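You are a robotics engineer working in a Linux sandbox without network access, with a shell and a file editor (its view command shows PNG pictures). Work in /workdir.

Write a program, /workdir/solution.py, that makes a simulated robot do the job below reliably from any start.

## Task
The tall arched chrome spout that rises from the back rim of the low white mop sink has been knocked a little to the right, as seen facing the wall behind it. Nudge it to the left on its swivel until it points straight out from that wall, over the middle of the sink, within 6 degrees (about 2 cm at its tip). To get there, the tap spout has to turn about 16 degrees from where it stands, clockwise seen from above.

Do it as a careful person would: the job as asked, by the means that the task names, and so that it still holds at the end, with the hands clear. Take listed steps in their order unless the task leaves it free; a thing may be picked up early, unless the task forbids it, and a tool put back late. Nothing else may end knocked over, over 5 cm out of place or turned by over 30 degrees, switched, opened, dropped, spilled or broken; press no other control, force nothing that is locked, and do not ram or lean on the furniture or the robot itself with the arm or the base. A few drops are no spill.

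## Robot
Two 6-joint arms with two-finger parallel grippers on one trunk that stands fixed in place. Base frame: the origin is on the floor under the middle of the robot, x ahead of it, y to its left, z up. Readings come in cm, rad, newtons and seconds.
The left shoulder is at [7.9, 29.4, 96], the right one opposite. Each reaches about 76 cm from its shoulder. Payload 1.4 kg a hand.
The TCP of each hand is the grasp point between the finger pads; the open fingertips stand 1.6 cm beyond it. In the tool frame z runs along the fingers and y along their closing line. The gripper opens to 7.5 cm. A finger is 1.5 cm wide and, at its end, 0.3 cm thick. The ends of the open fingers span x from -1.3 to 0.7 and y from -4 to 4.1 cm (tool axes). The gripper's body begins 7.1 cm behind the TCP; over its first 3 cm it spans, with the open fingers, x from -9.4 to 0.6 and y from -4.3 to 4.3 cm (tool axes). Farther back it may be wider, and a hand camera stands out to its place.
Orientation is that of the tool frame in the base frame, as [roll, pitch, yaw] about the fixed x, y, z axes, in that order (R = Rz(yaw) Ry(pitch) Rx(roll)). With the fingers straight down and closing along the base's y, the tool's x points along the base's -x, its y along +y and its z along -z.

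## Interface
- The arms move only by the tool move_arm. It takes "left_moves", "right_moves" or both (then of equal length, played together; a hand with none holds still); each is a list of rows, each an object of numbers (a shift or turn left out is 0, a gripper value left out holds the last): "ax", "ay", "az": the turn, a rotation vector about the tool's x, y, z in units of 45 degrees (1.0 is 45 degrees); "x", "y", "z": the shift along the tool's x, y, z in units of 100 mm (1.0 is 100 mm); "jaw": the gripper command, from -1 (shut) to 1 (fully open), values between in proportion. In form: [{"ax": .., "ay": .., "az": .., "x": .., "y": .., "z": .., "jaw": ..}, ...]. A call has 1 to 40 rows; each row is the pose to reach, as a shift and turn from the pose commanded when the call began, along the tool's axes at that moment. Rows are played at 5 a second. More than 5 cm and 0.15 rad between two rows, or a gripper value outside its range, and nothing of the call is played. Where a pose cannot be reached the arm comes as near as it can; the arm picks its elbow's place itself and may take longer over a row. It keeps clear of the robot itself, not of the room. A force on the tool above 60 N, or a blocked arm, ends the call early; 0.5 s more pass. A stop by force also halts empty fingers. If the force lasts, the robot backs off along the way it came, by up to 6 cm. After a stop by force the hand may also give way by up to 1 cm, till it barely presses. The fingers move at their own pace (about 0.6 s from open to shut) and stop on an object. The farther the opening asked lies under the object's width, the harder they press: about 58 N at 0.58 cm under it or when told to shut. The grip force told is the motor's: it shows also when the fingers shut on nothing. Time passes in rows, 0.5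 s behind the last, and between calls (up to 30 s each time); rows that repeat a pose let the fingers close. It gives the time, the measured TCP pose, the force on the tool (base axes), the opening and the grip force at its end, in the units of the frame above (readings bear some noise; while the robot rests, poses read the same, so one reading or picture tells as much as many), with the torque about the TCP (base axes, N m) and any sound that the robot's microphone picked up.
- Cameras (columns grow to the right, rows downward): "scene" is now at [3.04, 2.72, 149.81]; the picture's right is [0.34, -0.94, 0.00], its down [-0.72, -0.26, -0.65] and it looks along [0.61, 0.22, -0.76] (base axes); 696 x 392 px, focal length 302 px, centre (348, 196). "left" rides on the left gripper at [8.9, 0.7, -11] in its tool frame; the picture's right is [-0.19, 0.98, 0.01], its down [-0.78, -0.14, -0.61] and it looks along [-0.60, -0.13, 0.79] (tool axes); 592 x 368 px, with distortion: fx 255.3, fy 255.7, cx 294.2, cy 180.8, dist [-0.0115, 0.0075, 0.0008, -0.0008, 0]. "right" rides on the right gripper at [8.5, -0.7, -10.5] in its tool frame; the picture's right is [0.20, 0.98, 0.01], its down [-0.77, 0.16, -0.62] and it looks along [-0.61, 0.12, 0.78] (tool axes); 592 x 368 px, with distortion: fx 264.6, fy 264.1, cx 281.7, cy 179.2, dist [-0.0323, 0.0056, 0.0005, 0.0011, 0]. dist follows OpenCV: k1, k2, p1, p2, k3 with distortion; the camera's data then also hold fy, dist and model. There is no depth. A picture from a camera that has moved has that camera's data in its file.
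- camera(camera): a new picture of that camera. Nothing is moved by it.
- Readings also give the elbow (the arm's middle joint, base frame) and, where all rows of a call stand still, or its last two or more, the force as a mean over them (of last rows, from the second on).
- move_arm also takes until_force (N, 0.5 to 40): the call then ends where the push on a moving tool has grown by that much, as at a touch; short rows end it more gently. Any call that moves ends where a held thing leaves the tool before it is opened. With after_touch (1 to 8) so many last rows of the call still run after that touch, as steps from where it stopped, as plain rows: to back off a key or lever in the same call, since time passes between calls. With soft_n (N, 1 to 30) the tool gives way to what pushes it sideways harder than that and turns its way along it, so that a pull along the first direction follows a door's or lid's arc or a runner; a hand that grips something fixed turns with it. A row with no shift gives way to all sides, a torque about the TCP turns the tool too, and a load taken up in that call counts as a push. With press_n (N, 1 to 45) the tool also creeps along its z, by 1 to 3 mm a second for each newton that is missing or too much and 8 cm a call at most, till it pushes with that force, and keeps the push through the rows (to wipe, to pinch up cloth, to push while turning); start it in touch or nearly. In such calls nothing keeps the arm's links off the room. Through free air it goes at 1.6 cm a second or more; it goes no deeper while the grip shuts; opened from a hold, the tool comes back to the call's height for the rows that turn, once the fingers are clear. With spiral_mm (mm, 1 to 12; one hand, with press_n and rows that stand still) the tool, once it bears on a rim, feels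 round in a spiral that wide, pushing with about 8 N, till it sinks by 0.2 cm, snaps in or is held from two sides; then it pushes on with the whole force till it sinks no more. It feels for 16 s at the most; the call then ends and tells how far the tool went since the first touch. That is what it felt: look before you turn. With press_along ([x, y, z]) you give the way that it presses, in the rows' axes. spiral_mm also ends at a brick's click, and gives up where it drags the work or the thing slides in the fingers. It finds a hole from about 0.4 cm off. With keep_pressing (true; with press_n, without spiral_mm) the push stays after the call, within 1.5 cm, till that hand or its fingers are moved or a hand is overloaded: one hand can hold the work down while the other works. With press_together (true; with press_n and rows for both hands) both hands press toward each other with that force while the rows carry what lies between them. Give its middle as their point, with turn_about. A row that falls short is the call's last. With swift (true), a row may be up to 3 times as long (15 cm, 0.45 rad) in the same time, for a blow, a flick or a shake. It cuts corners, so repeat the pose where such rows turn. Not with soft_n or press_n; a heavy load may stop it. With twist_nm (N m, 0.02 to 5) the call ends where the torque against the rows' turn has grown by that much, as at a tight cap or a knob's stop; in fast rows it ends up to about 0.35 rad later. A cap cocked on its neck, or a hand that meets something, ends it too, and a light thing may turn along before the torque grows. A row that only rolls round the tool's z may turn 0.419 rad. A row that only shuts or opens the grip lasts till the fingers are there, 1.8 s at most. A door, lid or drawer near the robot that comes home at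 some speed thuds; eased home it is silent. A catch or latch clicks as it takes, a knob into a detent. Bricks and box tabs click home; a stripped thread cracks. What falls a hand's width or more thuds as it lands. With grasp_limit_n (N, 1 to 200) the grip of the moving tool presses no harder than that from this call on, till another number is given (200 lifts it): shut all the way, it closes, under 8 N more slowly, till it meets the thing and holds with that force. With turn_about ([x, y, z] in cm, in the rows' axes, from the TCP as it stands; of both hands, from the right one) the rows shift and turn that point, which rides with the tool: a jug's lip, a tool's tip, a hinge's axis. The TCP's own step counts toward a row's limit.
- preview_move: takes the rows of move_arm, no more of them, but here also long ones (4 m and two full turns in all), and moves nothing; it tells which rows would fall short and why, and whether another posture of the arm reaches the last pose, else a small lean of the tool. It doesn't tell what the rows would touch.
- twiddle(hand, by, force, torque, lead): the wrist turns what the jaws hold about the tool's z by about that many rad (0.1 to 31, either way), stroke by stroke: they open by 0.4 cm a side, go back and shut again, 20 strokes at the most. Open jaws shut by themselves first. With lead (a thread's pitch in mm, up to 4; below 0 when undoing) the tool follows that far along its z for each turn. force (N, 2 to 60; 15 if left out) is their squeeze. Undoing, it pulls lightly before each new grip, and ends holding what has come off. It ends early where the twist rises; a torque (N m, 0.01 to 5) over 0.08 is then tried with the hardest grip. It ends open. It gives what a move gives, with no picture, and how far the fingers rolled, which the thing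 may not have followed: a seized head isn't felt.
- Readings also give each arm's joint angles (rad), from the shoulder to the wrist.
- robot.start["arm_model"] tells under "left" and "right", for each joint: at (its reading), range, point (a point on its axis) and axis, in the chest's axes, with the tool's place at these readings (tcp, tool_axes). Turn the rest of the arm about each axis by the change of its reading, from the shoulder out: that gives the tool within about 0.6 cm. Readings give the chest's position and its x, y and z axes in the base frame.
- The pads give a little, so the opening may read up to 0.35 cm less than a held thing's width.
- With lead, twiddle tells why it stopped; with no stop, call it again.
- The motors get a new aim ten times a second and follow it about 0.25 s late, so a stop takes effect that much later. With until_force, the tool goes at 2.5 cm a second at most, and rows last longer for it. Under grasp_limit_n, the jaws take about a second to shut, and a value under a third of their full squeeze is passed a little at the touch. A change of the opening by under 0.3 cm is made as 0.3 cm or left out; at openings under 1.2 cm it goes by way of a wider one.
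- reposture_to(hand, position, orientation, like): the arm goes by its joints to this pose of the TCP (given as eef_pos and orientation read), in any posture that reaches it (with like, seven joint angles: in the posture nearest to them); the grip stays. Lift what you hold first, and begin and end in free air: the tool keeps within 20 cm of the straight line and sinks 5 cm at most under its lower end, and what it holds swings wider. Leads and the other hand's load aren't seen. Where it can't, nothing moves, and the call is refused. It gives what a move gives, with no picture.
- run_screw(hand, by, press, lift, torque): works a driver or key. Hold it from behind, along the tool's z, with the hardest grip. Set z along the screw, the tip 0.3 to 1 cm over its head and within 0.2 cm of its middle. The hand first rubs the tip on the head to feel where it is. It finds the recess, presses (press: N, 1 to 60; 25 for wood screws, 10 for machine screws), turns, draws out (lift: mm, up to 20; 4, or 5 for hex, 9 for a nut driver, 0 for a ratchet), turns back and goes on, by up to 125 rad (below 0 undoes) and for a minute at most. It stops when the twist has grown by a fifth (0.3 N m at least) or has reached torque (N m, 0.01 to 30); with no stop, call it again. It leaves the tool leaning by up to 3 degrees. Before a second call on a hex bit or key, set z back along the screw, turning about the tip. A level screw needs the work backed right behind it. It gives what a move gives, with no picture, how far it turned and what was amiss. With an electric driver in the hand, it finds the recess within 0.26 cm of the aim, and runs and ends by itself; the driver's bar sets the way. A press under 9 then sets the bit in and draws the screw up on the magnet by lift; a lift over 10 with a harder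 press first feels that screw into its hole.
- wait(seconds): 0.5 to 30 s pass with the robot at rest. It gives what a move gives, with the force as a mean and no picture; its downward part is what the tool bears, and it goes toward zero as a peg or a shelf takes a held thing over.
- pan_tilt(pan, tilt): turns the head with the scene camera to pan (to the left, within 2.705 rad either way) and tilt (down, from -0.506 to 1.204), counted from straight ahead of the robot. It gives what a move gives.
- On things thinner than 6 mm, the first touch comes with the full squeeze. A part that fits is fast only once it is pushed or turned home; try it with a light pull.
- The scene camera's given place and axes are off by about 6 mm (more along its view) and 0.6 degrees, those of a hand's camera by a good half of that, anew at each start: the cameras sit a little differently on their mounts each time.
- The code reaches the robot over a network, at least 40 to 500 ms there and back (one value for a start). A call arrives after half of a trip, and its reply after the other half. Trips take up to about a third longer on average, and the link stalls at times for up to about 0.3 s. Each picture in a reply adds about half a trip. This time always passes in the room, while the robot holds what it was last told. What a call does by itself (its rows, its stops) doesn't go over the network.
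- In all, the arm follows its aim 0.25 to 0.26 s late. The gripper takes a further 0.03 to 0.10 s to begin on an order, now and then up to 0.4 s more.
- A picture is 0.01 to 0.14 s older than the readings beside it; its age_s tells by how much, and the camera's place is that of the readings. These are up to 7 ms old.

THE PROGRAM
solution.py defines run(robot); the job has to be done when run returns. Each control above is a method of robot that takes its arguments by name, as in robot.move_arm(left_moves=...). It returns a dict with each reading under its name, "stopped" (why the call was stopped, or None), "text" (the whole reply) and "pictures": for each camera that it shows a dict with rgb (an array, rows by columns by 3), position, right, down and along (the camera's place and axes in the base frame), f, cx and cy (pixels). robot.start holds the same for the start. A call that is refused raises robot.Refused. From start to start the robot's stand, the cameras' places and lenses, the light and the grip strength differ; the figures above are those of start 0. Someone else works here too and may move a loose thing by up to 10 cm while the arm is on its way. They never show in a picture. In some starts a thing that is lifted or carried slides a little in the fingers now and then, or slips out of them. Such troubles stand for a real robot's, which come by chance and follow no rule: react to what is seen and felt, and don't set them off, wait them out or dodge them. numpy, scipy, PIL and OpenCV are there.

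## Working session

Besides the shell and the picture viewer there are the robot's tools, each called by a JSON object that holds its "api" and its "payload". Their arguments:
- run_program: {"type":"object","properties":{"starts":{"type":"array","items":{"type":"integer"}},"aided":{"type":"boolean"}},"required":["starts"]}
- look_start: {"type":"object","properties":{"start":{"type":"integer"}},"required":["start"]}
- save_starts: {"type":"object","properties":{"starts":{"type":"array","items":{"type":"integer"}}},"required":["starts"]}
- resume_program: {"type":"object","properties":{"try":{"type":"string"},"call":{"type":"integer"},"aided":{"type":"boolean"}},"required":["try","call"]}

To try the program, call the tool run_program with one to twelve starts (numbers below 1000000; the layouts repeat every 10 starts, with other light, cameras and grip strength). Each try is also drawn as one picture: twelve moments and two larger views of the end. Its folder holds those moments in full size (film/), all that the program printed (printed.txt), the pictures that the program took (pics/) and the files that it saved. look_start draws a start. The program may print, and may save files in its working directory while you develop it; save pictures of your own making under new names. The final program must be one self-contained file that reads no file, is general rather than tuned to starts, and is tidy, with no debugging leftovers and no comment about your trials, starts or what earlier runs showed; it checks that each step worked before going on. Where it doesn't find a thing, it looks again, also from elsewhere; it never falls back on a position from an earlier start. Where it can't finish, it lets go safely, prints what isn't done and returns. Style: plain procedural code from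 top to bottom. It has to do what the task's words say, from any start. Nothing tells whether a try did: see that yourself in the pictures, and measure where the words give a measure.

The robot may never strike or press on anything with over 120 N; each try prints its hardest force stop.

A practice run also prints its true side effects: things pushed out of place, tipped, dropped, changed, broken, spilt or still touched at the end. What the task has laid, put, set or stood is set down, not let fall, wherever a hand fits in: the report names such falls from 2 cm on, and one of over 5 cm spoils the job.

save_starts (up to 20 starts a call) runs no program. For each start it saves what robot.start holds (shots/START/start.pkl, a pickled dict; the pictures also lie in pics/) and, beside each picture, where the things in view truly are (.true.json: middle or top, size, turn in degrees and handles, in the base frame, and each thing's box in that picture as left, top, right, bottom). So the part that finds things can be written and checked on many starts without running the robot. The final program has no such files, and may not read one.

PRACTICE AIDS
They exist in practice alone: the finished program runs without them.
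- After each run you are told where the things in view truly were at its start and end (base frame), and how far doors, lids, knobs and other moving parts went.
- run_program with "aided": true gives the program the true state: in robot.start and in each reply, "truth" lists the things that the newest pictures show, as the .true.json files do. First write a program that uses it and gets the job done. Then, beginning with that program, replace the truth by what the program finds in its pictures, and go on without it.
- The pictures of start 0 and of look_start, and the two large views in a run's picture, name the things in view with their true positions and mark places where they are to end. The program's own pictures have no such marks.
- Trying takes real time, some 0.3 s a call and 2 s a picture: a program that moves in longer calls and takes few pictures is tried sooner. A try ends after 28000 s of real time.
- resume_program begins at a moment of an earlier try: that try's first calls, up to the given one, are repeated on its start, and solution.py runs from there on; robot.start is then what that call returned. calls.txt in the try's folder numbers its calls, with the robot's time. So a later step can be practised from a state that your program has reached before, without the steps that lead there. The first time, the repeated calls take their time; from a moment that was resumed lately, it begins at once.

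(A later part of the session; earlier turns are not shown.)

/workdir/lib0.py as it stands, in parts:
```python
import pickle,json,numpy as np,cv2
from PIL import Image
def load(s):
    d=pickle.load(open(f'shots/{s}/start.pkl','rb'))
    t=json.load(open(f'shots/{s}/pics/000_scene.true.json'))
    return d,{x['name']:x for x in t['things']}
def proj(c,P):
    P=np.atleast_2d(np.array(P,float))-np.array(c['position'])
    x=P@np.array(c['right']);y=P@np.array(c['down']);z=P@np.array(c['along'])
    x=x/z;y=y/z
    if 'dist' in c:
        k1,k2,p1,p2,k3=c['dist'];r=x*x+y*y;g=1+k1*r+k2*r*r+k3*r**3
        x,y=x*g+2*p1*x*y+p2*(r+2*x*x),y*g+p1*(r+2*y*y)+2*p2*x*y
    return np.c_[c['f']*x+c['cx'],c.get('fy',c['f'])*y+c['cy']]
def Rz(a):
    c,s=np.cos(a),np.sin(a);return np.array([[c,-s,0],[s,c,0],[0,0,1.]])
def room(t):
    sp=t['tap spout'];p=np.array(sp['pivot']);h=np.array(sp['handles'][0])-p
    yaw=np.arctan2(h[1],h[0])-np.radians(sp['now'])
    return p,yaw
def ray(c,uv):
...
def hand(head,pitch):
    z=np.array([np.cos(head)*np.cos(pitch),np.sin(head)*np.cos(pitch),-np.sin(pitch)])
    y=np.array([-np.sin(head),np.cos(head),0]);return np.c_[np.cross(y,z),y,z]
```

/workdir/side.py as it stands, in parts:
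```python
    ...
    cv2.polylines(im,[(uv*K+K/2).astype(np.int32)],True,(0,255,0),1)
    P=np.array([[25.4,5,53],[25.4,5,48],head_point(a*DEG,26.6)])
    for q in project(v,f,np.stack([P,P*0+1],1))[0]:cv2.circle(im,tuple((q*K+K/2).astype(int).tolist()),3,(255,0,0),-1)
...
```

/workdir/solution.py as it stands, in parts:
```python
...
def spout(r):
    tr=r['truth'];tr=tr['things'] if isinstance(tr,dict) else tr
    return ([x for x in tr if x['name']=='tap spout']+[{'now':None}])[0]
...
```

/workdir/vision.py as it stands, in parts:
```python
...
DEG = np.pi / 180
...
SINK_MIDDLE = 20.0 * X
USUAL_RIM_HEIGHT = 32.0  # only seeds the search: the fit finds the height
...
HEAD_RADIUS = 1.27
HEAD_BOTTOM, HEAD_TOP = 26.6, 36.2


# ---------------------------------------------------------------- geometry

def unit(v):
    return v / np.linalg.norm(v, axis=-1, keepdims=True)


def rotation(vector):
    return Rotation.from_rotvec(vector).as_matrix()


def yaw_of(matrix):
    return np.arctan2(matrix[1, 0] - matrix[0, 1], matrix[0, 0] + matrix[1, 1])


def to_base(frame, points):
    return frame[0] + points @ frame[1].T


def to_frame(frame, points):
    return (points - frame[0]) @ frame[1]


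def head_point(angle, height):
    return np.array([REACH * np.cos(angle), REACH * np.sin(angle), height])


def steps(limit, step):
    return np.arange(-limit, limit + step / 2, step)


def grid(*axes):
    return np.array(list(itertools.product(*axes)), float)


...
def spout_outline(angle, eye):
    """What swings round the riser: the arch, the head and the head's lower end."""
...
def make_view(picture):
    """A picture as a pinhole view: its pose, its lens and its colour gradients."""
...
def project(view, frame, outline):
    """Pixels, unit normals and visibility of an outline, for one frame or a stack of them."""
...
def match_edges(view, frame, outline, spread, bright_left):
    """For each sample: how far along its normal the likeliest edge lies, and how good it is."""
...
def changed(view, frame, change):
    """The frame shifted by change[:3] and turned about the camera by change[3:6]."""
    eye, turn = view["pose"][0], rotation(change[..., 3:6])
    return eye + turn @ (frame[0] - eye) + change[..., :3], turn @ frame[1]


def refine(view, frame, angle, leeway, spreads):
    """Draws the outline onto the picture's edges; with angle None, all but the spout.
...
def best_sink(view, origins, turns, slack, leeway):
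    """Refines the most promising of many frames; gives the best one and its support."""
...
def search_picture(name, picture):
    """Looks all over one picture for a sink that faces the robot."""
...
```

View /workdir/z.png

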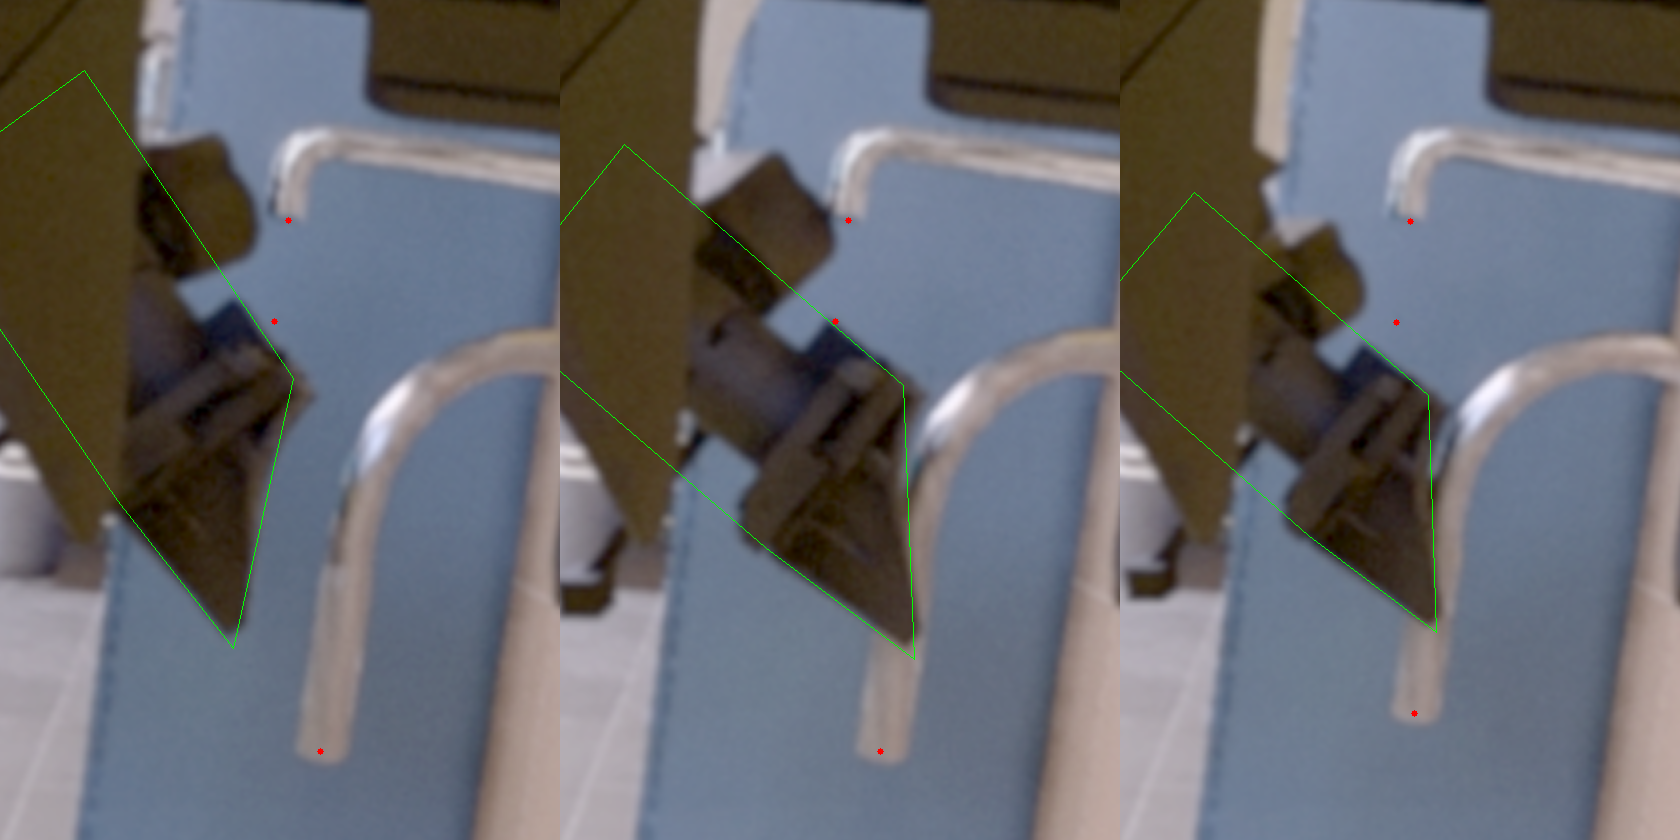

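```bash
cd /workdir; cat > clr.py <<'E'
from lib0 import *
np.set_printoptions(precision=1,suppress=True,linewidth=200)
# analytic IK of the left arm (tool: J6 axis 4.42 toward -x, J5 16.63 behind the TCP)
d,_=load(0);m=d['arm_model']['left'];P0=np.array(m['point'])+[0,0,96];T0=np.array(m['tool_axes']).T;tcp0=np.array(m['tcp'])+[0,0,96]
L1=np.linalg.norm(P0[3]-P0[1]);L2=np.linalg.norm(P0[4]-P0[3]);L3=7.4
def aik(P,R):
    W=P+R@[-4.40,0,-16.63];q1=np.arctan2(W[1]-30,W[0]-6);e=np.array([np.cos(q1),np.sin(q1),0]);n=np.array([-e[1],e[0],0]);z=R[:,2]
    u=z-n*(z@n);u/=np.linalg.norm(u);J4=W-L3*u;a5=np.cross(u,n);S=np.array([6,30,96])+2*e
    r=(J4-S)@e;h=J4[2]-96;D=np.hypot(r,h)
    al=np.arccos(np.clip((L1**2+D*D-L2**2)/(2*L1*D),-1,1))+np.arctan2(h,r);E=S+L1*(np.cos(al)*e+[0,0,np.sin(al)])
    f=(J4-E)/L2;q4=np.arctan2(f[2],f@e)-np.arctan2(u[2],u@e)
    q6=np.arctan2(a5@R[:,1],-a5@R[:,0])
    return dict(W=W,J4=J4,E=E,a5=a5,reach=50.85-D,q4=88-abs(np.degrees(q4)),q2=118-(90-np.degrees(al)),q6=118-abs(np.degrees(q6)))
lo=np.array([-8,-42,87.]);hi=np.array([12,42,89.3])
def boxd(P,lo,hi):return np.linalg.norm(np.maximum(np.maximum(lo-P,P-hi),0),axis=-1).min()
tube=np.r_[np.linspace([25.5,5,53],[25.5,5,57],5),np.linspace([25.5,5,57],[0,11,57],20)]
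def clear(F,Q,dh,pitch,roll=0,a=None):
    p,y=F;R=Rz(y);P=p+R@Q;T=hand(y+np.pi+np.radians(dh),np.radians(pitch))@Rz(np.radians(roll));k=aik(P,T)
    tb=p+tube@R.T-k['W'];s=tb@k['a5'];r=np.linalg.norm(tb-np.outer(s,k['a5']),axis=1)
    mot=np.hypot(np.maximum(np.maximum(s-9.2,-3-s),0),np.maximum(r-3.3,0)).min()-1
    body=boxd((p+tube@R.T-P)@T,np.array([-9.6,-4.3,-11]),np.array([.6,4.3,-6.3]))-1
    b=np.linspace(1.5,np.pi,15);arch=np.c_[10.5*(1-np.cos(b)),0*b,38.2+10.5*np.sin(b)]@Rz(np.radians(a or 0)).T
    ar=boxd((p+arch@R.T-P)@T,np.array([-9.6,-4.3,-11]),np.array([.6,4.3,-6.5]))-1.1
    return np.array([min(mot,body),ar,boxd(np.linspace(k['E'],k['J4'],20),lo,hi)-9,k['reach'],k['q4']/4,k['q6']/4,k['q2']/4])
def frame(s):
    p,y=room(load(s)[1]);return p-[0,0,9],y
head=lambda a,z:Rz(np.radians(a))@[21,0,z]
def push(F,dh,pitch,z,roll=0,dh1=None,pitch1=None):
    o=[];dh1=dh if dh1 is None else dh1;pitch1=pitch if pitch1 is None else pitch1
    for a,g,u in[(16,3.8,0),(16,1.8,0),(12,1.8,.25),(8,1.8,.5),(4,1.8,.75),(0,1.8,1)]:
        h=dh+u*(dh1-dh);lf=-Rz(np.radians(h))[:,1];o.append(clear(F,head(a,z)-g*lf,h,pitch+u*(pitch1-pitch),roll,a))
    return np.min(o,0)
if __name__=='__main__':
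    k=aik(tcp0,T0);print(k,P0)
    print('outlet arch plate reach q4 q6 q2')
    print('tried',push(frame(6),-15,32,33.5),clear(frame(6),np.array([26.5,8.2,33.5]),-15,48,0,16))
    for s in (5,6,0,2,8):
        F=frame(s);res=[]
        for roll in(-90,-60,-30,0,30):
            res=[]
            for dh in range(-30,41,10):
                for pitch in range(5,56,5):
                    for z in(29.5,31.5,33.5,35.5,37.5):
                        c=push(F,dh,pitch,z,roll);res.append((min(c[0]-1.5,*c[1:]),roll,dh,pitch,z,c))
            res.sort(key=lambda r:-r[0])
            for r in res[:(5 if roll==0 else 2)]:print(s,'%.1f'%r[0],*r[1:])
E
python3 clr.py
python3 - <<'E'
s=open('side.py').read()
s=s.replace("    P=np.array([[25.4","""    from clr import aik
    k=aik(*T);e1=unit(k['W']-k['J4']);e2=np.cross(k['a5'],e1);b=np.linspace(0,6.3,30)[:,None]
    for ss in (4,9.2):
        P=to_frame(F,k['W']+ss*k['a5']+3.3*(np.cos(b)*e1+np.sin(b)*e2));cv2.polylines(im,[(project(v,f,np.stack([P,P*0+1],1))[0]*K+K/2).astype(np.int32)],True,(255,255,0),1)
    print(P.mean(0))
    P=np.array([[25.4""")
open('side.py','w').write(s)
E
python3 side.py
```

```text
{'W': array([ 38.6,  19.6, 105.4]), 'J4': array([ 38.6,  19.6, 112.8]), 'E': array([ 15.9,  26.8, 121. ]), 'a5': array([ 1. , -0.3,  0. ]), 'reach': np.float64(14.510205934194346), 'q4': np.float64(17.15689726083727), 'q2': np.float64(99.47073846788601), 'q6': np.float64(100.3530386004704)} [[  6.   30.   91.9]
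 [  7.9  29.4  96. ]
 [  7.9  29.4  96. ]
 [ 15.9  26.8 121. ]
 [ 38.6  19.6 112.8]
 [ 42.4  18.4 105.4]
 [ 38.6  19.6 101.9]]
outlet arch plate reach q4 q6 q2
tried [-0.7  1.1  3.  21.5  9.9 17.2 14.1] [ 0.6  3.   2.9 27.7 16.  17.3 16.8]
5 5.5 -90 -30 10 29.5 [15.3  5.5  6.8  8.  10.  17.8  5.8]
5 5.1 -90 -30 10 37.5 [ 9.1  5.1  6.3 12.2 10.3 17.8 10.2]
5 4.8 -60 -30 10 37.5 [ 6.3  5.1  5.8 14.   9.6 24.7 11.3]
5 4.7 -60 -30 10 35.5 [ 8.   4.7  6.  13.1  9.3 24.7 10.2]
5 4.4 -30 -30 10 33.5 [ 6.9  4.4  5.3 14.5  7.6 20.9  9.7]
5 4.0 -30 -30 10 31.5 [ 8.9  4.   5.6 13.5  7.4 20.9  8.6]
5 4.0 0 -30 10 33.5 [ 7.   4.4  4.  16.8  5.7 13.9  9.7]
5 4.0 0 -30 10 31.5 [ 8.2  4.   4.5 15.8  5.5 13.9  8.5]
5 3.7 0 -30 10 29.5 [ 9.6  3.7  5.  14.6  5.4 13.9  7.4]
5 3.7 0 -30 15 33.5 [ 6.2  3.7  4.3 17.1  8.9 12.8 11.1]
5 3.5 0 -30 15 35.5 [ 5.   4.2  3.9 18.   9.3 12.8 12.3]
5 3.6 30 -30 10 31.5 [ 8.4  4.2  3.8 17.3  3.6  6.6  7.8]
5 3.6 30 -30 10 29.5 [ 9.9  4.1  4.4 16.   3.6  6.6  6.7]
6 5.5 -90 -30 10 29.5 [17.   5.5  6.6  5.9 14.7 21.4  6.1]
6 5.3 -90 -30 5 37.5 [ 9.7  5.3  5.8  8.8  9.4 16.9  9.4]
6 5.2 -60 -30 5 37.5 [ 6.8  5.3  5.2 10.6  8.8 22.4 10.8]
6 5.1 -60 -30 5 35.5 [ 8.5  5.1  5.4  9.8  8.5 22.4  9.7]
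6 4.8 -30 -30 5 31.5 [ 9.5  4.8  4.9 10.4  6.7 15.5  8.1]
6 4.6 -30 -30 5 29.5 [11.5  4.6  5.2  9.4  6.7 15.5  7.1]
6 4.2 0 -30 5 29.5 [11.1  4.6  4.2 11.7  4.7  8.3  7. ]
6 4.0 0 -30 10 31.5 [ 9.4  4.   4.  13.7  9.8  9.   9.9]
6 3.7 0 -30 5 31.5 [ 9.7  4.8  3.7 12.7  4.8  8.3  8.1]
6 3.7 0 -30 10 29.5 [10.8  3.7  4.4 12.7  9.7  9.   8.8]
6 3.7 0 -30 15 33.5 [ 6.9  3.7  4.  15.3 13.   9.4 12.2]
6 2.5 30 -30 25 33.5 [ 4.5  2.6  3.2 18.2 14.3  2.5 13.6]
6 2.4 30 -20 20 29.5 [ 6.7  2.6  2.4 19.6  4.4  9.3  8.7]
0 5.3 -90 10 5 37.5 [ 8.   5.3 12.8  5.5  5.9  7.4  5.9]
0 5.3 -90 20 5 37.5 [ 8.3  5.3 12.3  6.7  5.5  7.1  6.3]
0 5.1 -60 10 5 35.5 [ 7.5  5.1 12.7  5.7  5.9 14.9  6. ]
0 5.1 -60 20 5 35.5 [ 7.5  5.1 12.2  6.7  5.5 14.6  6.4]
0 5.0 -30 10 5 33.5 [ 7.5  5.  12.3  5.9  5.7 22.3  6. ]
0 5.0 -30 20 5 33.5 [ 7.5  5.  11.6  6.7  5.6 22.   6.2]
0 5.0 0 10 5 33.5 [ 7.5  5.  12.   6.9  5.4 29.   6.5]
0 5.0 0 0 5 33.5 [ 7.5  5.  12.7  6.1  5.7 28.6  6.3]
0 5.0 0 20 5 33.5 [ 6.9  5.  11.2  7.2  5.6 29.3  6.6]
0 4.9 0 30 5 33.5 [ 6.4  4.9 10.3  7.   6.  29.2  6.5]
0 4.9 0 10 5 35.5 [ 6.4  5.1 12.5  8.   5.5 29.   7.6]
0 5.0 30 10 5 33.5 [ 7.5  5.  11.3  7.3  5.1 21.6  6.4]
0 5.0 30 0 5 33.5 [ 7.6  5.  12.1  6.8  5.1 21.2  6.3]
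2 5.3 -90 10 5 37.5 [ 8.   5.3 13.5  6.9  5.3  7.3  6.5]
2 5.3 -90 0 5 37.5 [ 7.8  5.3 13.8  5.4  6.1  7.6  6. ]
2 5.1 -60 10 5 35.5 [ 7.5  5.1 13.4  7.   5.4 14.8  6.6]
2 5.1 -60 0 5 35.5 [ 7.6  5.1 13.8  5.6  6.1 15.1  6.2]
2 5.0 -30 10 5 33.5 [ 7.5  5.  13.1  7.2  5.2 22.2  6.5]
2 5.0 -30 0 5 33.5 [ 7.5  5.  13.5  6.1  5.7 22.6  6.2]
2 5.0 0 10 5 33.5 [ 7.5  5.  12.8  8.1  5.  29.1  7. ]
2 5.0 0 0 5 33.5 [ 7.5  5.  13.4  7.3  5.2 28.7  6.8]
2 5.0 0 20 5 33.5 [ 6.9  5.  12.1  8.2  5.3 29.4  7. ]
2 4.9 0 -10 5 33.5 [ 7.3  4.9 13.8  6.2  5.8 28.3  6.5]
2 4.9 0 30 5 33.5 [ 6.4  4.9 11.2  7.9  5.8 29.1  6.9]
2 5.0 30 20 5 33.5 [ 7.2  5.  11.3  8.   5.4 22.   6.7]
2 5.0 30 -10 5 33.5 [ 7.6  5.  13.4  7.1  5.  20.9  6.6]
8 1.0 -90 30 20 37.5 [ 3.9  4.4 10.3  1.  16.2  5.9  5.1]
8 1.0 -90 30 25 37.5 [ 2.5  4.1 10.7  1.  18.1  5.6  5.7]
8 1.1 -60 30 15 37.5 [ 3.6  4.8 10.2  1.1 15.  13.6  5.2]
8 0.9 -60 40 15 37.5 [ 2.8  4.8  9.2  0.9 15.8 12.7  5.1]
8 1.1 -30 30 10 37.5 [ 2.8  5.1  9.6  1.1 13.8 21.3  5.1]
8 1.1 -30 20 10 37.5 [ 2.9  5.1 10.5  1.1 13.5 21.9  5.1]
8 1.3 0 20 10 37.5 [ 3.6  5.1 10.1  1.3 13.6 29.3  5.5]
8 1.2 0 10 10 37.5 [ 3.7  5.1 11.   1.2 13.2 28.8  5.4]
8 1.1 0 10 15 37.5 [ 3.   4.9 11.3  1.1 15.2 28.4  6. ]
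8 1.1 0 20 5 37.5 [ 4.3  5.3  9.6  1.1 11.9 29.4  4.7]
8 1.1 0 20 15 37.5 [ 2.6  4.8 10.5  1.3 15.5 29.2  6.1]
8 1.4 30 10 10 37.5 [ 2.9  5.1 10.4  1.6 12.9 21.4  5.6]
8 1.3 30 0 10 37.5 [ 3.1  5.1 11.2  1.3 12.7 20.7  5.4]
[0.27 0.62 0.62] 15.693516984153256 [-0.94  2.16 -0.19]
[0.26 0.7  0.37] 1.441454767478488 [-0.81  2.23 -0.24]
[0.38 0.92 0.69] 16.486089479649277 [0.55 0.58 1.54]
[28.1  0.7 52.9]
[0.4 0.9 0.6] 16.580933392866307 [0.5 0.6 1.5]
[27.3  2.1 52.4]
[0.4 0.9 0.6] 2.574726297383789 [0.5 0.7 1.4]
[28.2 -7.  50.2]
```

View /workdir/z.png

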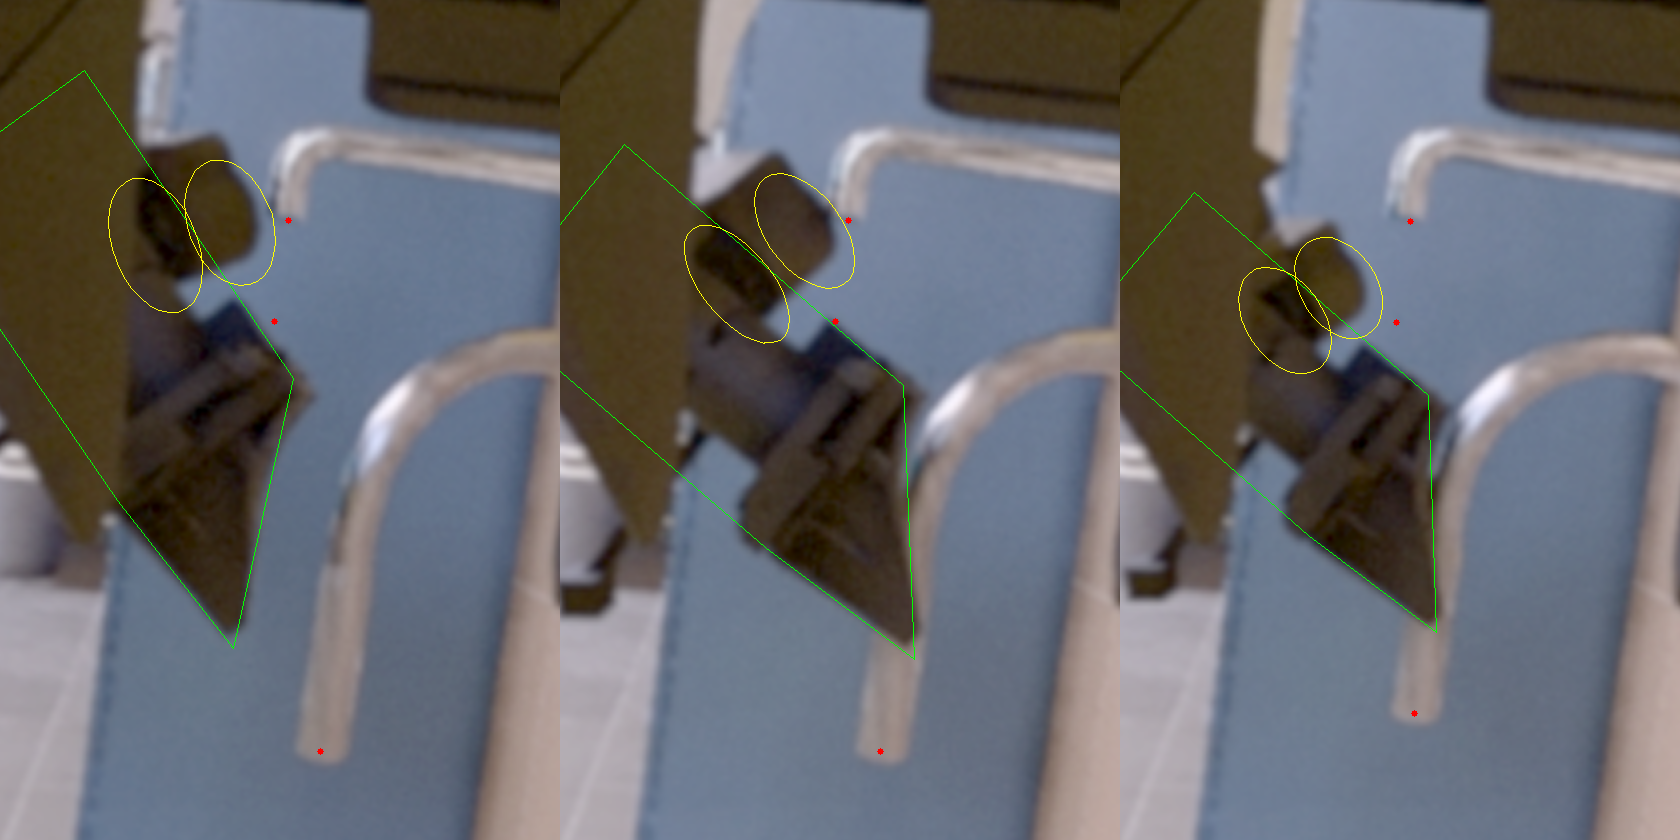

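```bash
cd /workdir; sed -i 's/q6=118-abs(np.degrees(q6)))/q6=118-abs(np.degrees(q6)),q5=88-abs(np.degrees(np.arcsin(z@n))))/; s#k\[.q2.\]/4\])#k["q2"]/4,k["q5"]/4])#' clr.py; cat > clr2.py <<'E'
from clr import *
def layout(bx,by,yaw,dz=0):
    y=np.radians(yaw);return -Rz(y)@[bx,by,0]+[0,0,32+dz],y
def path(F,dh,pitch,z,view=(41,-5,38,-20,64),lift=8,back=6):
    hd=-Rz(np.radians(dh))[:,0];lf=-Rz(np.radians(dh))[:,1]
    W=[(*view,16),(*(head(16,z)-3.8*lf-back*hd),dh,pitch+lift,16),(*(head(16,z)-3.8*lf+.3*hd),dh,pitch,16),(*(head(16,z)-1.8*lf+.3*hd),dh,pitch,16),(*(head(0,z)-1.8*lf+.3*hd),dh,pitch,0),(*(head(0,z)-3.3*lf-back*hd),dh,pitch+lift,0),(*view,0)]
    W=np.array(W,float)
    return np.min([clear(F,w[:3],w[3],w[4],0,w[5]) for a,b in zip(W,W[1:]) for w in np.linspace(a,b,6)],0)
if __name__=='__main__':
  print('outlet arch plate reach q4 q6 q2 q5')
  for name,F in [(5,frame(5)),(6,frame(6)),('57,50,180',layout(57,50,180)),('58,47,172',layout(58,47,172)),('60,56,188',layout(60,56,188)),('60,52,160',layout(60,52,160)),(2,frame(2)),(7,frame(7)),(8,frame(8))]:
    for c in [(10,12,32),(20,10,37),(0,15,31),(-12,20,30.5),(-20,20,30.5),(-25,20,30.5),(-30,20,30.5),(-35,22,30.5)]:
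        r=path(F,*c)
        if r[2:].min()>-1.5:print(name,c,r)
E
python3 clr2.py
```

```text
outlet arch plate reach q4 q6 q2 q5
5 (-12, 20, 30.5) [ 4.6  1.7 -0.1 20.4  1.5  7.5  8.4  8.2]
5 (-20, 20, 30.5) [ 4.8  1.7  1.6 19.   4.4  7.5  9.2  6.4]
5 (-25, 20, 30.5) [ 5.4  1.7  3.  17.8  7.   7.5  9.8  5.5]
5 (-30, 20, 30.5) [ 6.7  1.7  4.5 16.  10.4  7.1 10.4  4.9]
5 (-35, 22, 30.5) [ 8.3  1.3  5.7 13.9 15.1  4.8 11.   5.1]
6 (-12, 20, 30.5) [ 4.6  1.7 -0.7 20.4  2.6  6.4  9.2  7.4]
6 (-20, 20, 30.5) [ 5.1  1.7  1.4 18.6  6.3  6.4 10.1  5.8]
6 (-25, 20, 30.5) [ 6.1  1.7  3.2 17.   9.6  6.4 10.8  5. ]
6 (-30, 20, 30.5) [ 8.   1.7  4.8 14.8 13.7  5.1 11.3  4.6]
6 (-35, 22, 30.5) [ 8.6  1.3  6.4 12.5 12.4  3.  11.1  5. ]
57,50,180 (-25, 20, 30.5) [ 5.8  1.7 -0.6 21.2  5.7  5.5  9.8  5. ]
57,50,180 (-30, 20, 30.5) [ 7.6  1.7  1.3 19.   9.8  4.3 10.7  4.6]
57,50,180 (-35, 22, 30.5) [ 8.6  1.3  3.  16.9 14.3  2.3 11.9  5. ]
58,47,172 (-12, 20, 30.5) [ 4.6  1.7 -0.8 23.1 -1.   9.3  8.1  9.8]
58,47,172 (-20, 20, 30.5) [ 4.6  1.7  0.2 22.2  0.9  9.3  8.7  7.9]
58,47,172 (-25, 20, 30.5) [ 4.8  1.7  0.9 21.4  2.6  9.3  9.2  6.8]
58,47,172 (-30, 20, 30.5) [ 5.2  1.7  1.9 20.3  4.9  9.3  9.8  5.8]
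58,47,172 (-35, 22, 30.5) [ 5.8  1.3  2.7 18.9  8.7  8.1 10.9  5.6]
60,56,188 (-12, 20, 30.5) [ 5.   1.7 -0.2 18.4  5.2  4.2  9.8  5.8]
60,56,188 (-20, 20, 30.5) [ 6.8  1.7  2.  17.  11.   4.2 11.   4.8]
60,56,188 (-25, 20, 30.5) [ 8.8  1.7  3.7 14.4 12.2  3.5 11.3  4.5]
60,56,188 (-30, 20, 30.5) [ 8.9  1.7  5.6 11.7 10.4  1.1 10.7  4.5]
60,56,188 (-35, 22, 30.5) [ 8.6  1.3  7.1  9.7  8.1 -0.4 10.2  5. ]
60,52,160 (10, 12, 32) [ 5.8  3.4  6.6 17.4 -0.2 11.5  8.2 13.2]
60,52,160 (20, 10, 37) [ 3.7  4.6  5.3 19.2  0.1 11.5 10.6 13.7]
60,52,160 (0, 15, 31) [ 5.7  2.7  7.6 16.6  1.7 11.5  8.4 12.3]
60,52,160 (-12, 20, 30.5) [ 4.6  1.7  9.4 15.5  5.2 11.5  9.5 10.5]
60,52,160 (-20, 20, 30.5) [ 4.6  1.7 10.4 14.4  7.  11.5  9.8  8.5]
60,52,160 (-25, 20, 30.5) [ 4.8  1.7 11.1 13.4  8.6 11.5 10.   7.3]
60,52,160 (-30, 20, 30.5) [ 5.2  1.7 11.7 12.2 10.7 11.5 10.1  6.3]
60,52,160 (-35, 22, 30.5) [ 5.7  1.3 12.4 10.7 14.2 10.6 10.3  5.9]
2 (10, 12, 32) [ 5.8  3.4 12.9  7.7  7.2 14.   7.4 14.3]
2 (20, 10, 37) [ 3.7  4.6 12.2  8.9  7.4 14.   9.7 14.8]
2 (0, 15, 31) [ 5.7  2.7 13.6  6.8  8.8 14.   7.3 13.5]
2 (-12, 20, 30.5) [ 4.6  1.7 14.3  5.4 12.1 14.   7.4 11.7]
2 (-20, 20, 30.5) [ 4.6  1.7 14.3  4.2 12.1 14.   7.1  9.6]
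2 (-25, 20, 30.5) [ 4.7  1.7 14.2  3.2 12.1 14.   6.7  8.3]
2 (-30, 20, 30.5) [ 5.   1.7 13.9  2.1 12.1 14.   6.2  7.2]
2 (-35, 22, 30.5) [ 5.2  1.3 13.5  0.6 12.1 13.5  5.3  6.6]
7 (10, 12, 32) [ 5.8  3.4  9.9  3.1  9.6 14.6  5.1 14.5]
7 (20, 10, 37) [ 3.7  4.6 10.5  4.8  9.7 14.6  7.7 15.1]
7 (0, 15, 31) [ 5.7  2.7 10.6  2.2 10.5 14.6  4.7 13.8]
7 (-12, 20, 30.5) [ 4.6  1.7 11.4  0.8 10.5 14.6  4.2 11.9]
7 (-20, 20, 30.5) [ 4.6  1.7 11.2 -0.4 10.5 14.6  2.7  9.8]
7 (-25, 20, 30.5) [ 4.7  1.7 10.3 -1.4 10.5 14.6  1.2  8.6]
8 (10, 12, 32) [ 5.8  3.4  9.1 -1.3  6.4 15.1  0.3 14.8]
8 (20, 10, 37) [ 3.7  4.6  9.8  0.1  6.4 15.1  4.9 15.4]
```

```bash
cd /workdir; python3 - <<'E'
s=open('vision.py').read()
s=s.replace('''HEAD_BOTTOM, HEAD_TOP = 26.6, 36.2
''','''HEAD_BOTTOM, HEAD_TOP = 26.6, 36.2

# Hand poses in the sink frame. Heading and pitch are in degrees: heading 0 points at
# the wall and more comes in from the right, pitch 0 is level and 90 points down.
# From these places the hand's camera sees the head beside the riser: point, heading, pitch.
LOOKOUTS = (((41, -5, 38), -20, 64), ((48, -4, 39), -15, 60),
            ((39, -10, 36), -32, 62), ((44, 4, 38), -5, 62))
# Ways to push, flat enough to keep the wrist under the pipe that ends above the spout:
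# heading, pitch, height, and how far the TCP reaches past the head's middle.
PUSHES = ((10, 12, 32, 0.7), (-25, 20, 31, 0.7), (-35, 20, 31, 0.7),
          (22, 10, 37.5, 0.3), (24, 9, 38.5, -0.6))
TOUCH_GAP = 1.7  # sideways from the head's middle to the TCP when they touch
FREE_GAP = 4.0
STAND_OFF = 6.0
FORCE_LIMIT = 30.0
CLOSE_ENOUGH = 2.5 * DEG
TOLERANCE = 6 * DEG
MOST_NUDGES = 5
''')
s+='''

def sink_near(name, view, guess):
    """The sink's frame in a view, close to a guess; None if it doesn't show."""
    if name == "scene":
        changes = grid(steps(9, 1), steps(9, 1), steps(9, 3) * DEG)
        turns = rotation(np.outer(changes[:, 2], Z)) @ guess[1]
        origins = to_base(guess, SINK_MIDDLE) + changes * [1, 1, 0] - turns @ SINK_MIDDLE
        frame, support = best_sink(view, origins, turns, 2, SCENE_LEEWAY)
    else:
        changes = grid([0], [0], [0], *[steps(10, 1) * DEG] * 3)
        frame, support = best_sink(view, *changed(view, guess, changes), 5, HAND_LEEWAY)
    return frame if support > SINK_SEEN else None


def sight_spout(name, picture, guess):
    """The sink's frame and the spout's angle in one picture; None if they don't show."""
    view = make_view(picture)
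    frame = sink_near(name, view, guess)
    if frame is None:
        return None
    leeway, spread = (SCENE_LEEWAY, 1.0) if name == "scene" else (HAND_LEEWAY, 2.0)
    eye, angles = to_frame(frame, view["pose"][0]), steps(45, 0.25) * DEG
    scores = [match_edges(view, frame, spout_outline(angle, eye), spread, False)[1].mean()
              for angle in angles]
    frame, angle, support = refine(view, frame, angles[np.argmax(scores)], leeway,
                                   np.geomspace(1.5 * spread, 1, 8))
    return (frame, angle) if support[2] > SPOUT_SEEN else None


def levelled(frame):
    """The upright frame that has the sink's middle in the same place."""
    turn = rotation(yaw_of(frame[1]) * Z)
    return to_base(frame, SINK_MIDDLE) - turn @ SINK_MIDDLE, turn


# ---------------------------------------------------------------- motion
# An arm is a dict: its side, the pose last commanded (aim) and the pose last read (at).

def read_pose(reply, side):
    return (np.array(reply[side + "_eef_pos"], float),
            Rotation.from_euler("xyz", reply[side + "_orientation"]).as_matrix())


def hand_pose(sink, point, heading, pitch):
    """A hand pose given in the sink frame, in the base frame; the fingers close level."""
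    turn = rotation((180 + heading) * DEG * Z) @ rotation((90 + pitch) * DEG * Y)
    return to_base(sink, np.array(point, float)), sink[1] @ turn


def way_to(arm, pose):
    """Shift and turn from the commanded pose to this one, along the tool's axes."""
    turn = Rotation.from_matrix(arm["aim"][1].T @ pose[1]).as_rotvec()
    return to_frame(arm["aim"], pose[0]), turn


def make_row(shift, turn):
    values = np.r_[shift / 10, turn / (45 * DEG)].tolist()
    return dict(zip(("x", "y", "z", "ax", "ay", "az"), values))


def in_reach(robot, arm, poses):
    rows = [make_row(*way_to(arm, pose)) for pose in poses]
    return "every row is in reach" in robot.preview_move(**{arm["side"] + "_moves": rows})["text"]


def move(robot, arm, pose, jaw=None, gently=False):
    """Moves straight to a pose; tells whether the hand got there unhindered."""
    shift, turn = way_to(arm, pose)
    count = min(int(max(np.linalg.norm(shift) / (0.5 if gently else 2.5),
                        np.linalg.norm(turn) / 0.1)) + 1, 39)
    shares = np.minimum(np.arange(1, count + 2) / count, 1)
    grip = {} if jaw is None else {"jaw": jaw}
    call = {arm["side"] + "_moves": [{**make_row(s * shift, s * turn), **grip} for s in shares]}
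    if gently:
        call["until_force"] = FORCE_LIMIT
    reply = robot.move_arm(**call)
    arrived = not reply["stopped"] and "out of reach" not in reply["text"]
    arm["at"] = read_pose(reply, arm["side"])
    arm["aim"] = pose if arrived else arm["at"]
    if not arrived:
        print(f"The {arm['side']} hand stopped short: {reply['stopped'] or 'out of reach'}")
    return arrived


def take_picture(robot, name):
    return robot.camera(camera=name)["pictures"][name]


def face_tap(robot, sink, aside=0.0):
    line = to_base(sink, np.array([12.0, 0, 22])) - robot.start["pictures"]["scene"]["position"]
    tilt = np.arctan2(-line[2], np.hypot(line[0], line[1]))
    robot.pan_tilt(pan=float(np.arctan2(line[1], line[0]) + aside), tilt=float(min(tilt, 1.2)))


# ---------------------------------------------------------------- the job

def find_sink(robot):
    """The sink's frame to some centimetres, from whichever camera sees it best."""
    pictures = robot.start["pictures"]
    for pan in (None, 0.0, 0.7, -0.7, 1.4, -1.4):
        if pan is not None:
            robot.pan_tilt(pan=pan, tilt=0.95)
            pictures = {name: take_picture(robot, name) for name in pictures}
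        frame, support = max((search_picture(*item) for item in pictures.items()),
                             key=lambda fit: fit[1])
        if support > SINK_FOUND:
            origin, turn = levelled(frame)
            return np.r_[origin[:2], USUAL_RIM_HEIGHT], turn
    return None


def clear_view(robot, sink):
    """Takes both hands out of the head camera's way; gives the arm that faces the tap."""
    def shoulder_y(side):
        point = np.add(robot.start["arm_model"][side]["point"][0], robot.start["chest position"])
        return to_frame(sink, point)[1]

    worker, idle = ({"side": side, "aim": read_pose(robot.start, side),
                     "at": read_pose(robot.start, side)}
                    for side in sorted(("left", "right"), key=lambda side: abs(shoulder_y(side))))
    x, y, z = to_frame(sink, idle["at"][0])
    if abs(y) < 45:
        aside = np.array([max(x, 25), np.copysign(50, shoulder_y(idle["side"])), z])
        move(robot, idle, (to_base(sink, aside), idle["at"][1]))
    x, y, z = to_frame(sink, worker["at"][0])
    move(robot, worker, hand_pose(sink, (max(x, 43), -4, z), -5, 78))
    return worker


def confirm_sink(robot, sink):
    """The sink's frame as the head camera, whose place is known best, sees it."""
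    for aside in (0.0, 0.25, -0.25):
        face_tap(robot, sink, aside)
        frame = sink_near("scene", make_view(take_picture(robot, "scene")), sink)
        if frame is not None:
            return levelled(frame)
    return None


def measure(robot, arm, sink):
    """The spout's angle, once the hand's camera and another view agree on it.

    Also gives the sink's frame in terms of this hand's readings. None if no two views agree.
    """
    angles = []
    for lookout, aside in zip(LOOKOUTS, (0.0, 0.25, -0.25, 0.1)):
        pose = hand_pose(sink, *lookout)
        if not (in_reach(robot, arm, [pose]) and move(robot, arm, pose, jaw=1)):
            continue
        face_tap(robot, sink, aside)
        from_above = sight_spout("scene", take_picture(robot, "scene"), sink)
        if from_above is not None:
            angles.append(from_above[1])
        from_hand = sight_spout(arm["side"], take_picture(robot, arm["side"]), sink)
        if from_hand is None:
            continue
        frame, seen = from_hand
        other = min(angles, key=lambda angle: abs(angle - seen), default=np.inf)
        angles.append(seen)
        if abs(other - seen) < 3 * DEG:
            angle, tcp = (other + seen) / 2, arm["at"][0]
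            to_head = head_point(seen, 0) - to_frame(frame, tcp)
            origin = tcp + sink[1] @ (to_head - head_point(angle, 0))
            if np.linalg.norm(origin - sink[0]) < 6:
                return angle, (origin, sink[1])
    return None


def push_path(sink, angle, goal, push):
    """Poses: before the head, beside it, touching it, at the goal, off it again, drawn back."""
    heading, pitch, height, past = push
    back, right = rotation(heading * DEG * Z).T[:2]
    side = np.sign(angle - goal) * right
    stations = ((angle, FREE_GAP, STAND_OFF, 8), (angle, FREE_GAP, -past, 0),
                (angle, TOUCH_GAP, -past, 0), (goal, TOUCH_GAP, -past, 0),
                (goal, FREE_GAP, -past, 0), (goal, FREE_GAP, STAND_OFF, 8))
    return [hand_pose(sink, head_point(at, height) + gap * side + away * back, heading, pitch + dip)
            for at, gap, away, dip in stations]


def push_along(robot, arm, touch, end):
    """Pushes in short strokes, making up for the arm's lag; tells whether it got to the end."""
    length, way = np.linalg.norm(end[0] - touch[0]), unit(end[0] - touch[0])
    lag = np.zeros(3)
    for distance in np.r_[np.arange(0, length - 0.5, 2.0), [length] * 4]:
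        point = touch[0] + distance * way
        if not move(robot, arm, (point + lag, end[1]), gently=True):
            return False
        if (end[0] - arm["at"][0]) @ way < 0.2:
            return True
        lag = np.clip(lag + 0.8 * (point - arm["at"][0]) * [1, 1, 0], -2.5, 2.5)
    return False


def nudge(robot, arm, sink, angle, goal):
    """One push from angle to goal, ending with the hand drawn back.

    Tells whether the fingers went all the way; None if the arm can't reach the spout.
    """
    paths = (push_path(sink, angle, goal, push) for push in PUSHES)
    path = next((path for path in paths if in_reach(robot, arm, path)), None)
    if path is None:
        return None
    before, beside, touch, end, off, drawn_back = path
    if not move(robot, arm, before, jaw=-1):
        return False
    if not move(robot, arm, beside, gently=True):
        move(robot, arm, before)
        return False
    pushed = push_along(robot, arm, touch, end)
    short = 0 if pushed else (arm["at"][0] - end[0]) * [1, 1, 0]
    for position, turn in (off, drawn_back):
        move(robot, arm, (position + short, turn))
    return pushed


def run(robot):
    sink = find_sink(robot)
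    if sink is None:
        print("Not done: the mop sink was not found; the spout is untouched.")
        return
    arm = clear_view(robot, sink)
    sink = confirm_sink(robot, sink)
    if sink is None:
        print("Not done: a second look did not bear out the sink; the spout is untouched.")
        return

    goal, pushed = 0.0, False
    for nudges in range(MOST_NUDGES + 1):
        measured = measure(robot, arm, sink)
        if measured is None:
            print("Not done: the spout's direction could not be measured.")
            return
        angle, sink_for_hand = measured
        print(f"The spout points {angle / DEG:+.1f} degrees to the right of straight out.")
        if abs(angle) < CLOSE_ENOUGH or nudges == MOST_NUDGES:
            break
        if pushed:
            # What a whole push left over tells how far off the fingers truly are.
            goal = np.clip(goal - angle, -4 * DEG, 4 * DEG)
        pushed = nudge(robot, arm, sink_for_hand, angle, goal)
        if pushed is None:
            print("The spout is out of the arm's reach.")
            break

    if abs(angle) < TOLERANCE:
        print("Done: the spout points straight out over the sink, and the hands are clear.")
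    else:
        print("Not done: the spout does not point straight out; the hands are clear.")
'''
s=s.replace('''
# Hand poses in the sink''','''
# How far a fit may shift and turn the sink, and how much of an outline has to show.
SCENE_LEEWAY = [5, 5, 1, 0.5 * DEG, 0.5 * DEG, 5 * DEG]
HAND_LEEWAY = [1.5, 1.5, 1.5, 3 * DEG, 3 * DEG, 3 * DEG]
SINK_FOUND, SINK_SEEN, SPOUT_SEEN = 0.48, 0.28, 0.3

# Hand poses in the sink''')
open('main.py','w').write(s)
open('dbg.py','w').write('''

import pickle
np.set_printoptions(precision=2,suppress=True,linewidth=200)
LOG=[];ST={}
_run,_sight,_move,_meas,_pp=run,sight_spout,move,measure,push_path
def sight_spout(name,pic,guess):
    r=_sight(name,pic,guess);LOG.append(('sight',name,pic,guess,r));print('  ',name,None if r is None else round(r[1]/DEG,2));return r
def move(robot,arm,pose,**k):
    r=_move(robot,arm,pose,**k);LOG.append(('move',pose,arm['at'],k,r));return r
def measure(robot,arm,sink):
    r=_meas(robot,arm,sink);LOG.append(('meas',sink,arm['at'],r))
    if r:print('   scene',sink[0],'hand',r[1][0])
    return r
def push_path(sink,angle,goal,push):
    LOG.append(('path',sink,angle,goal,push));print('   try',push,round(goal/DEG,1));return _pp(sink,angle,goal,push)
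def run(robot):
    try:_run(robot)
    finally:pickle.dump(LOG,open('log.pkl','wb'))
''')
E
cat main.py dbg.py > solution.py; python3 -c "
import solution,numpy as np
from lib0 import hand
print(np.allclose(solution.hand_pose((np.zeros(3),np.eye(3)),(0,0,0),10,30)[1],hand(np.radians(190),np.radians(30))))"
```

```text
True
```

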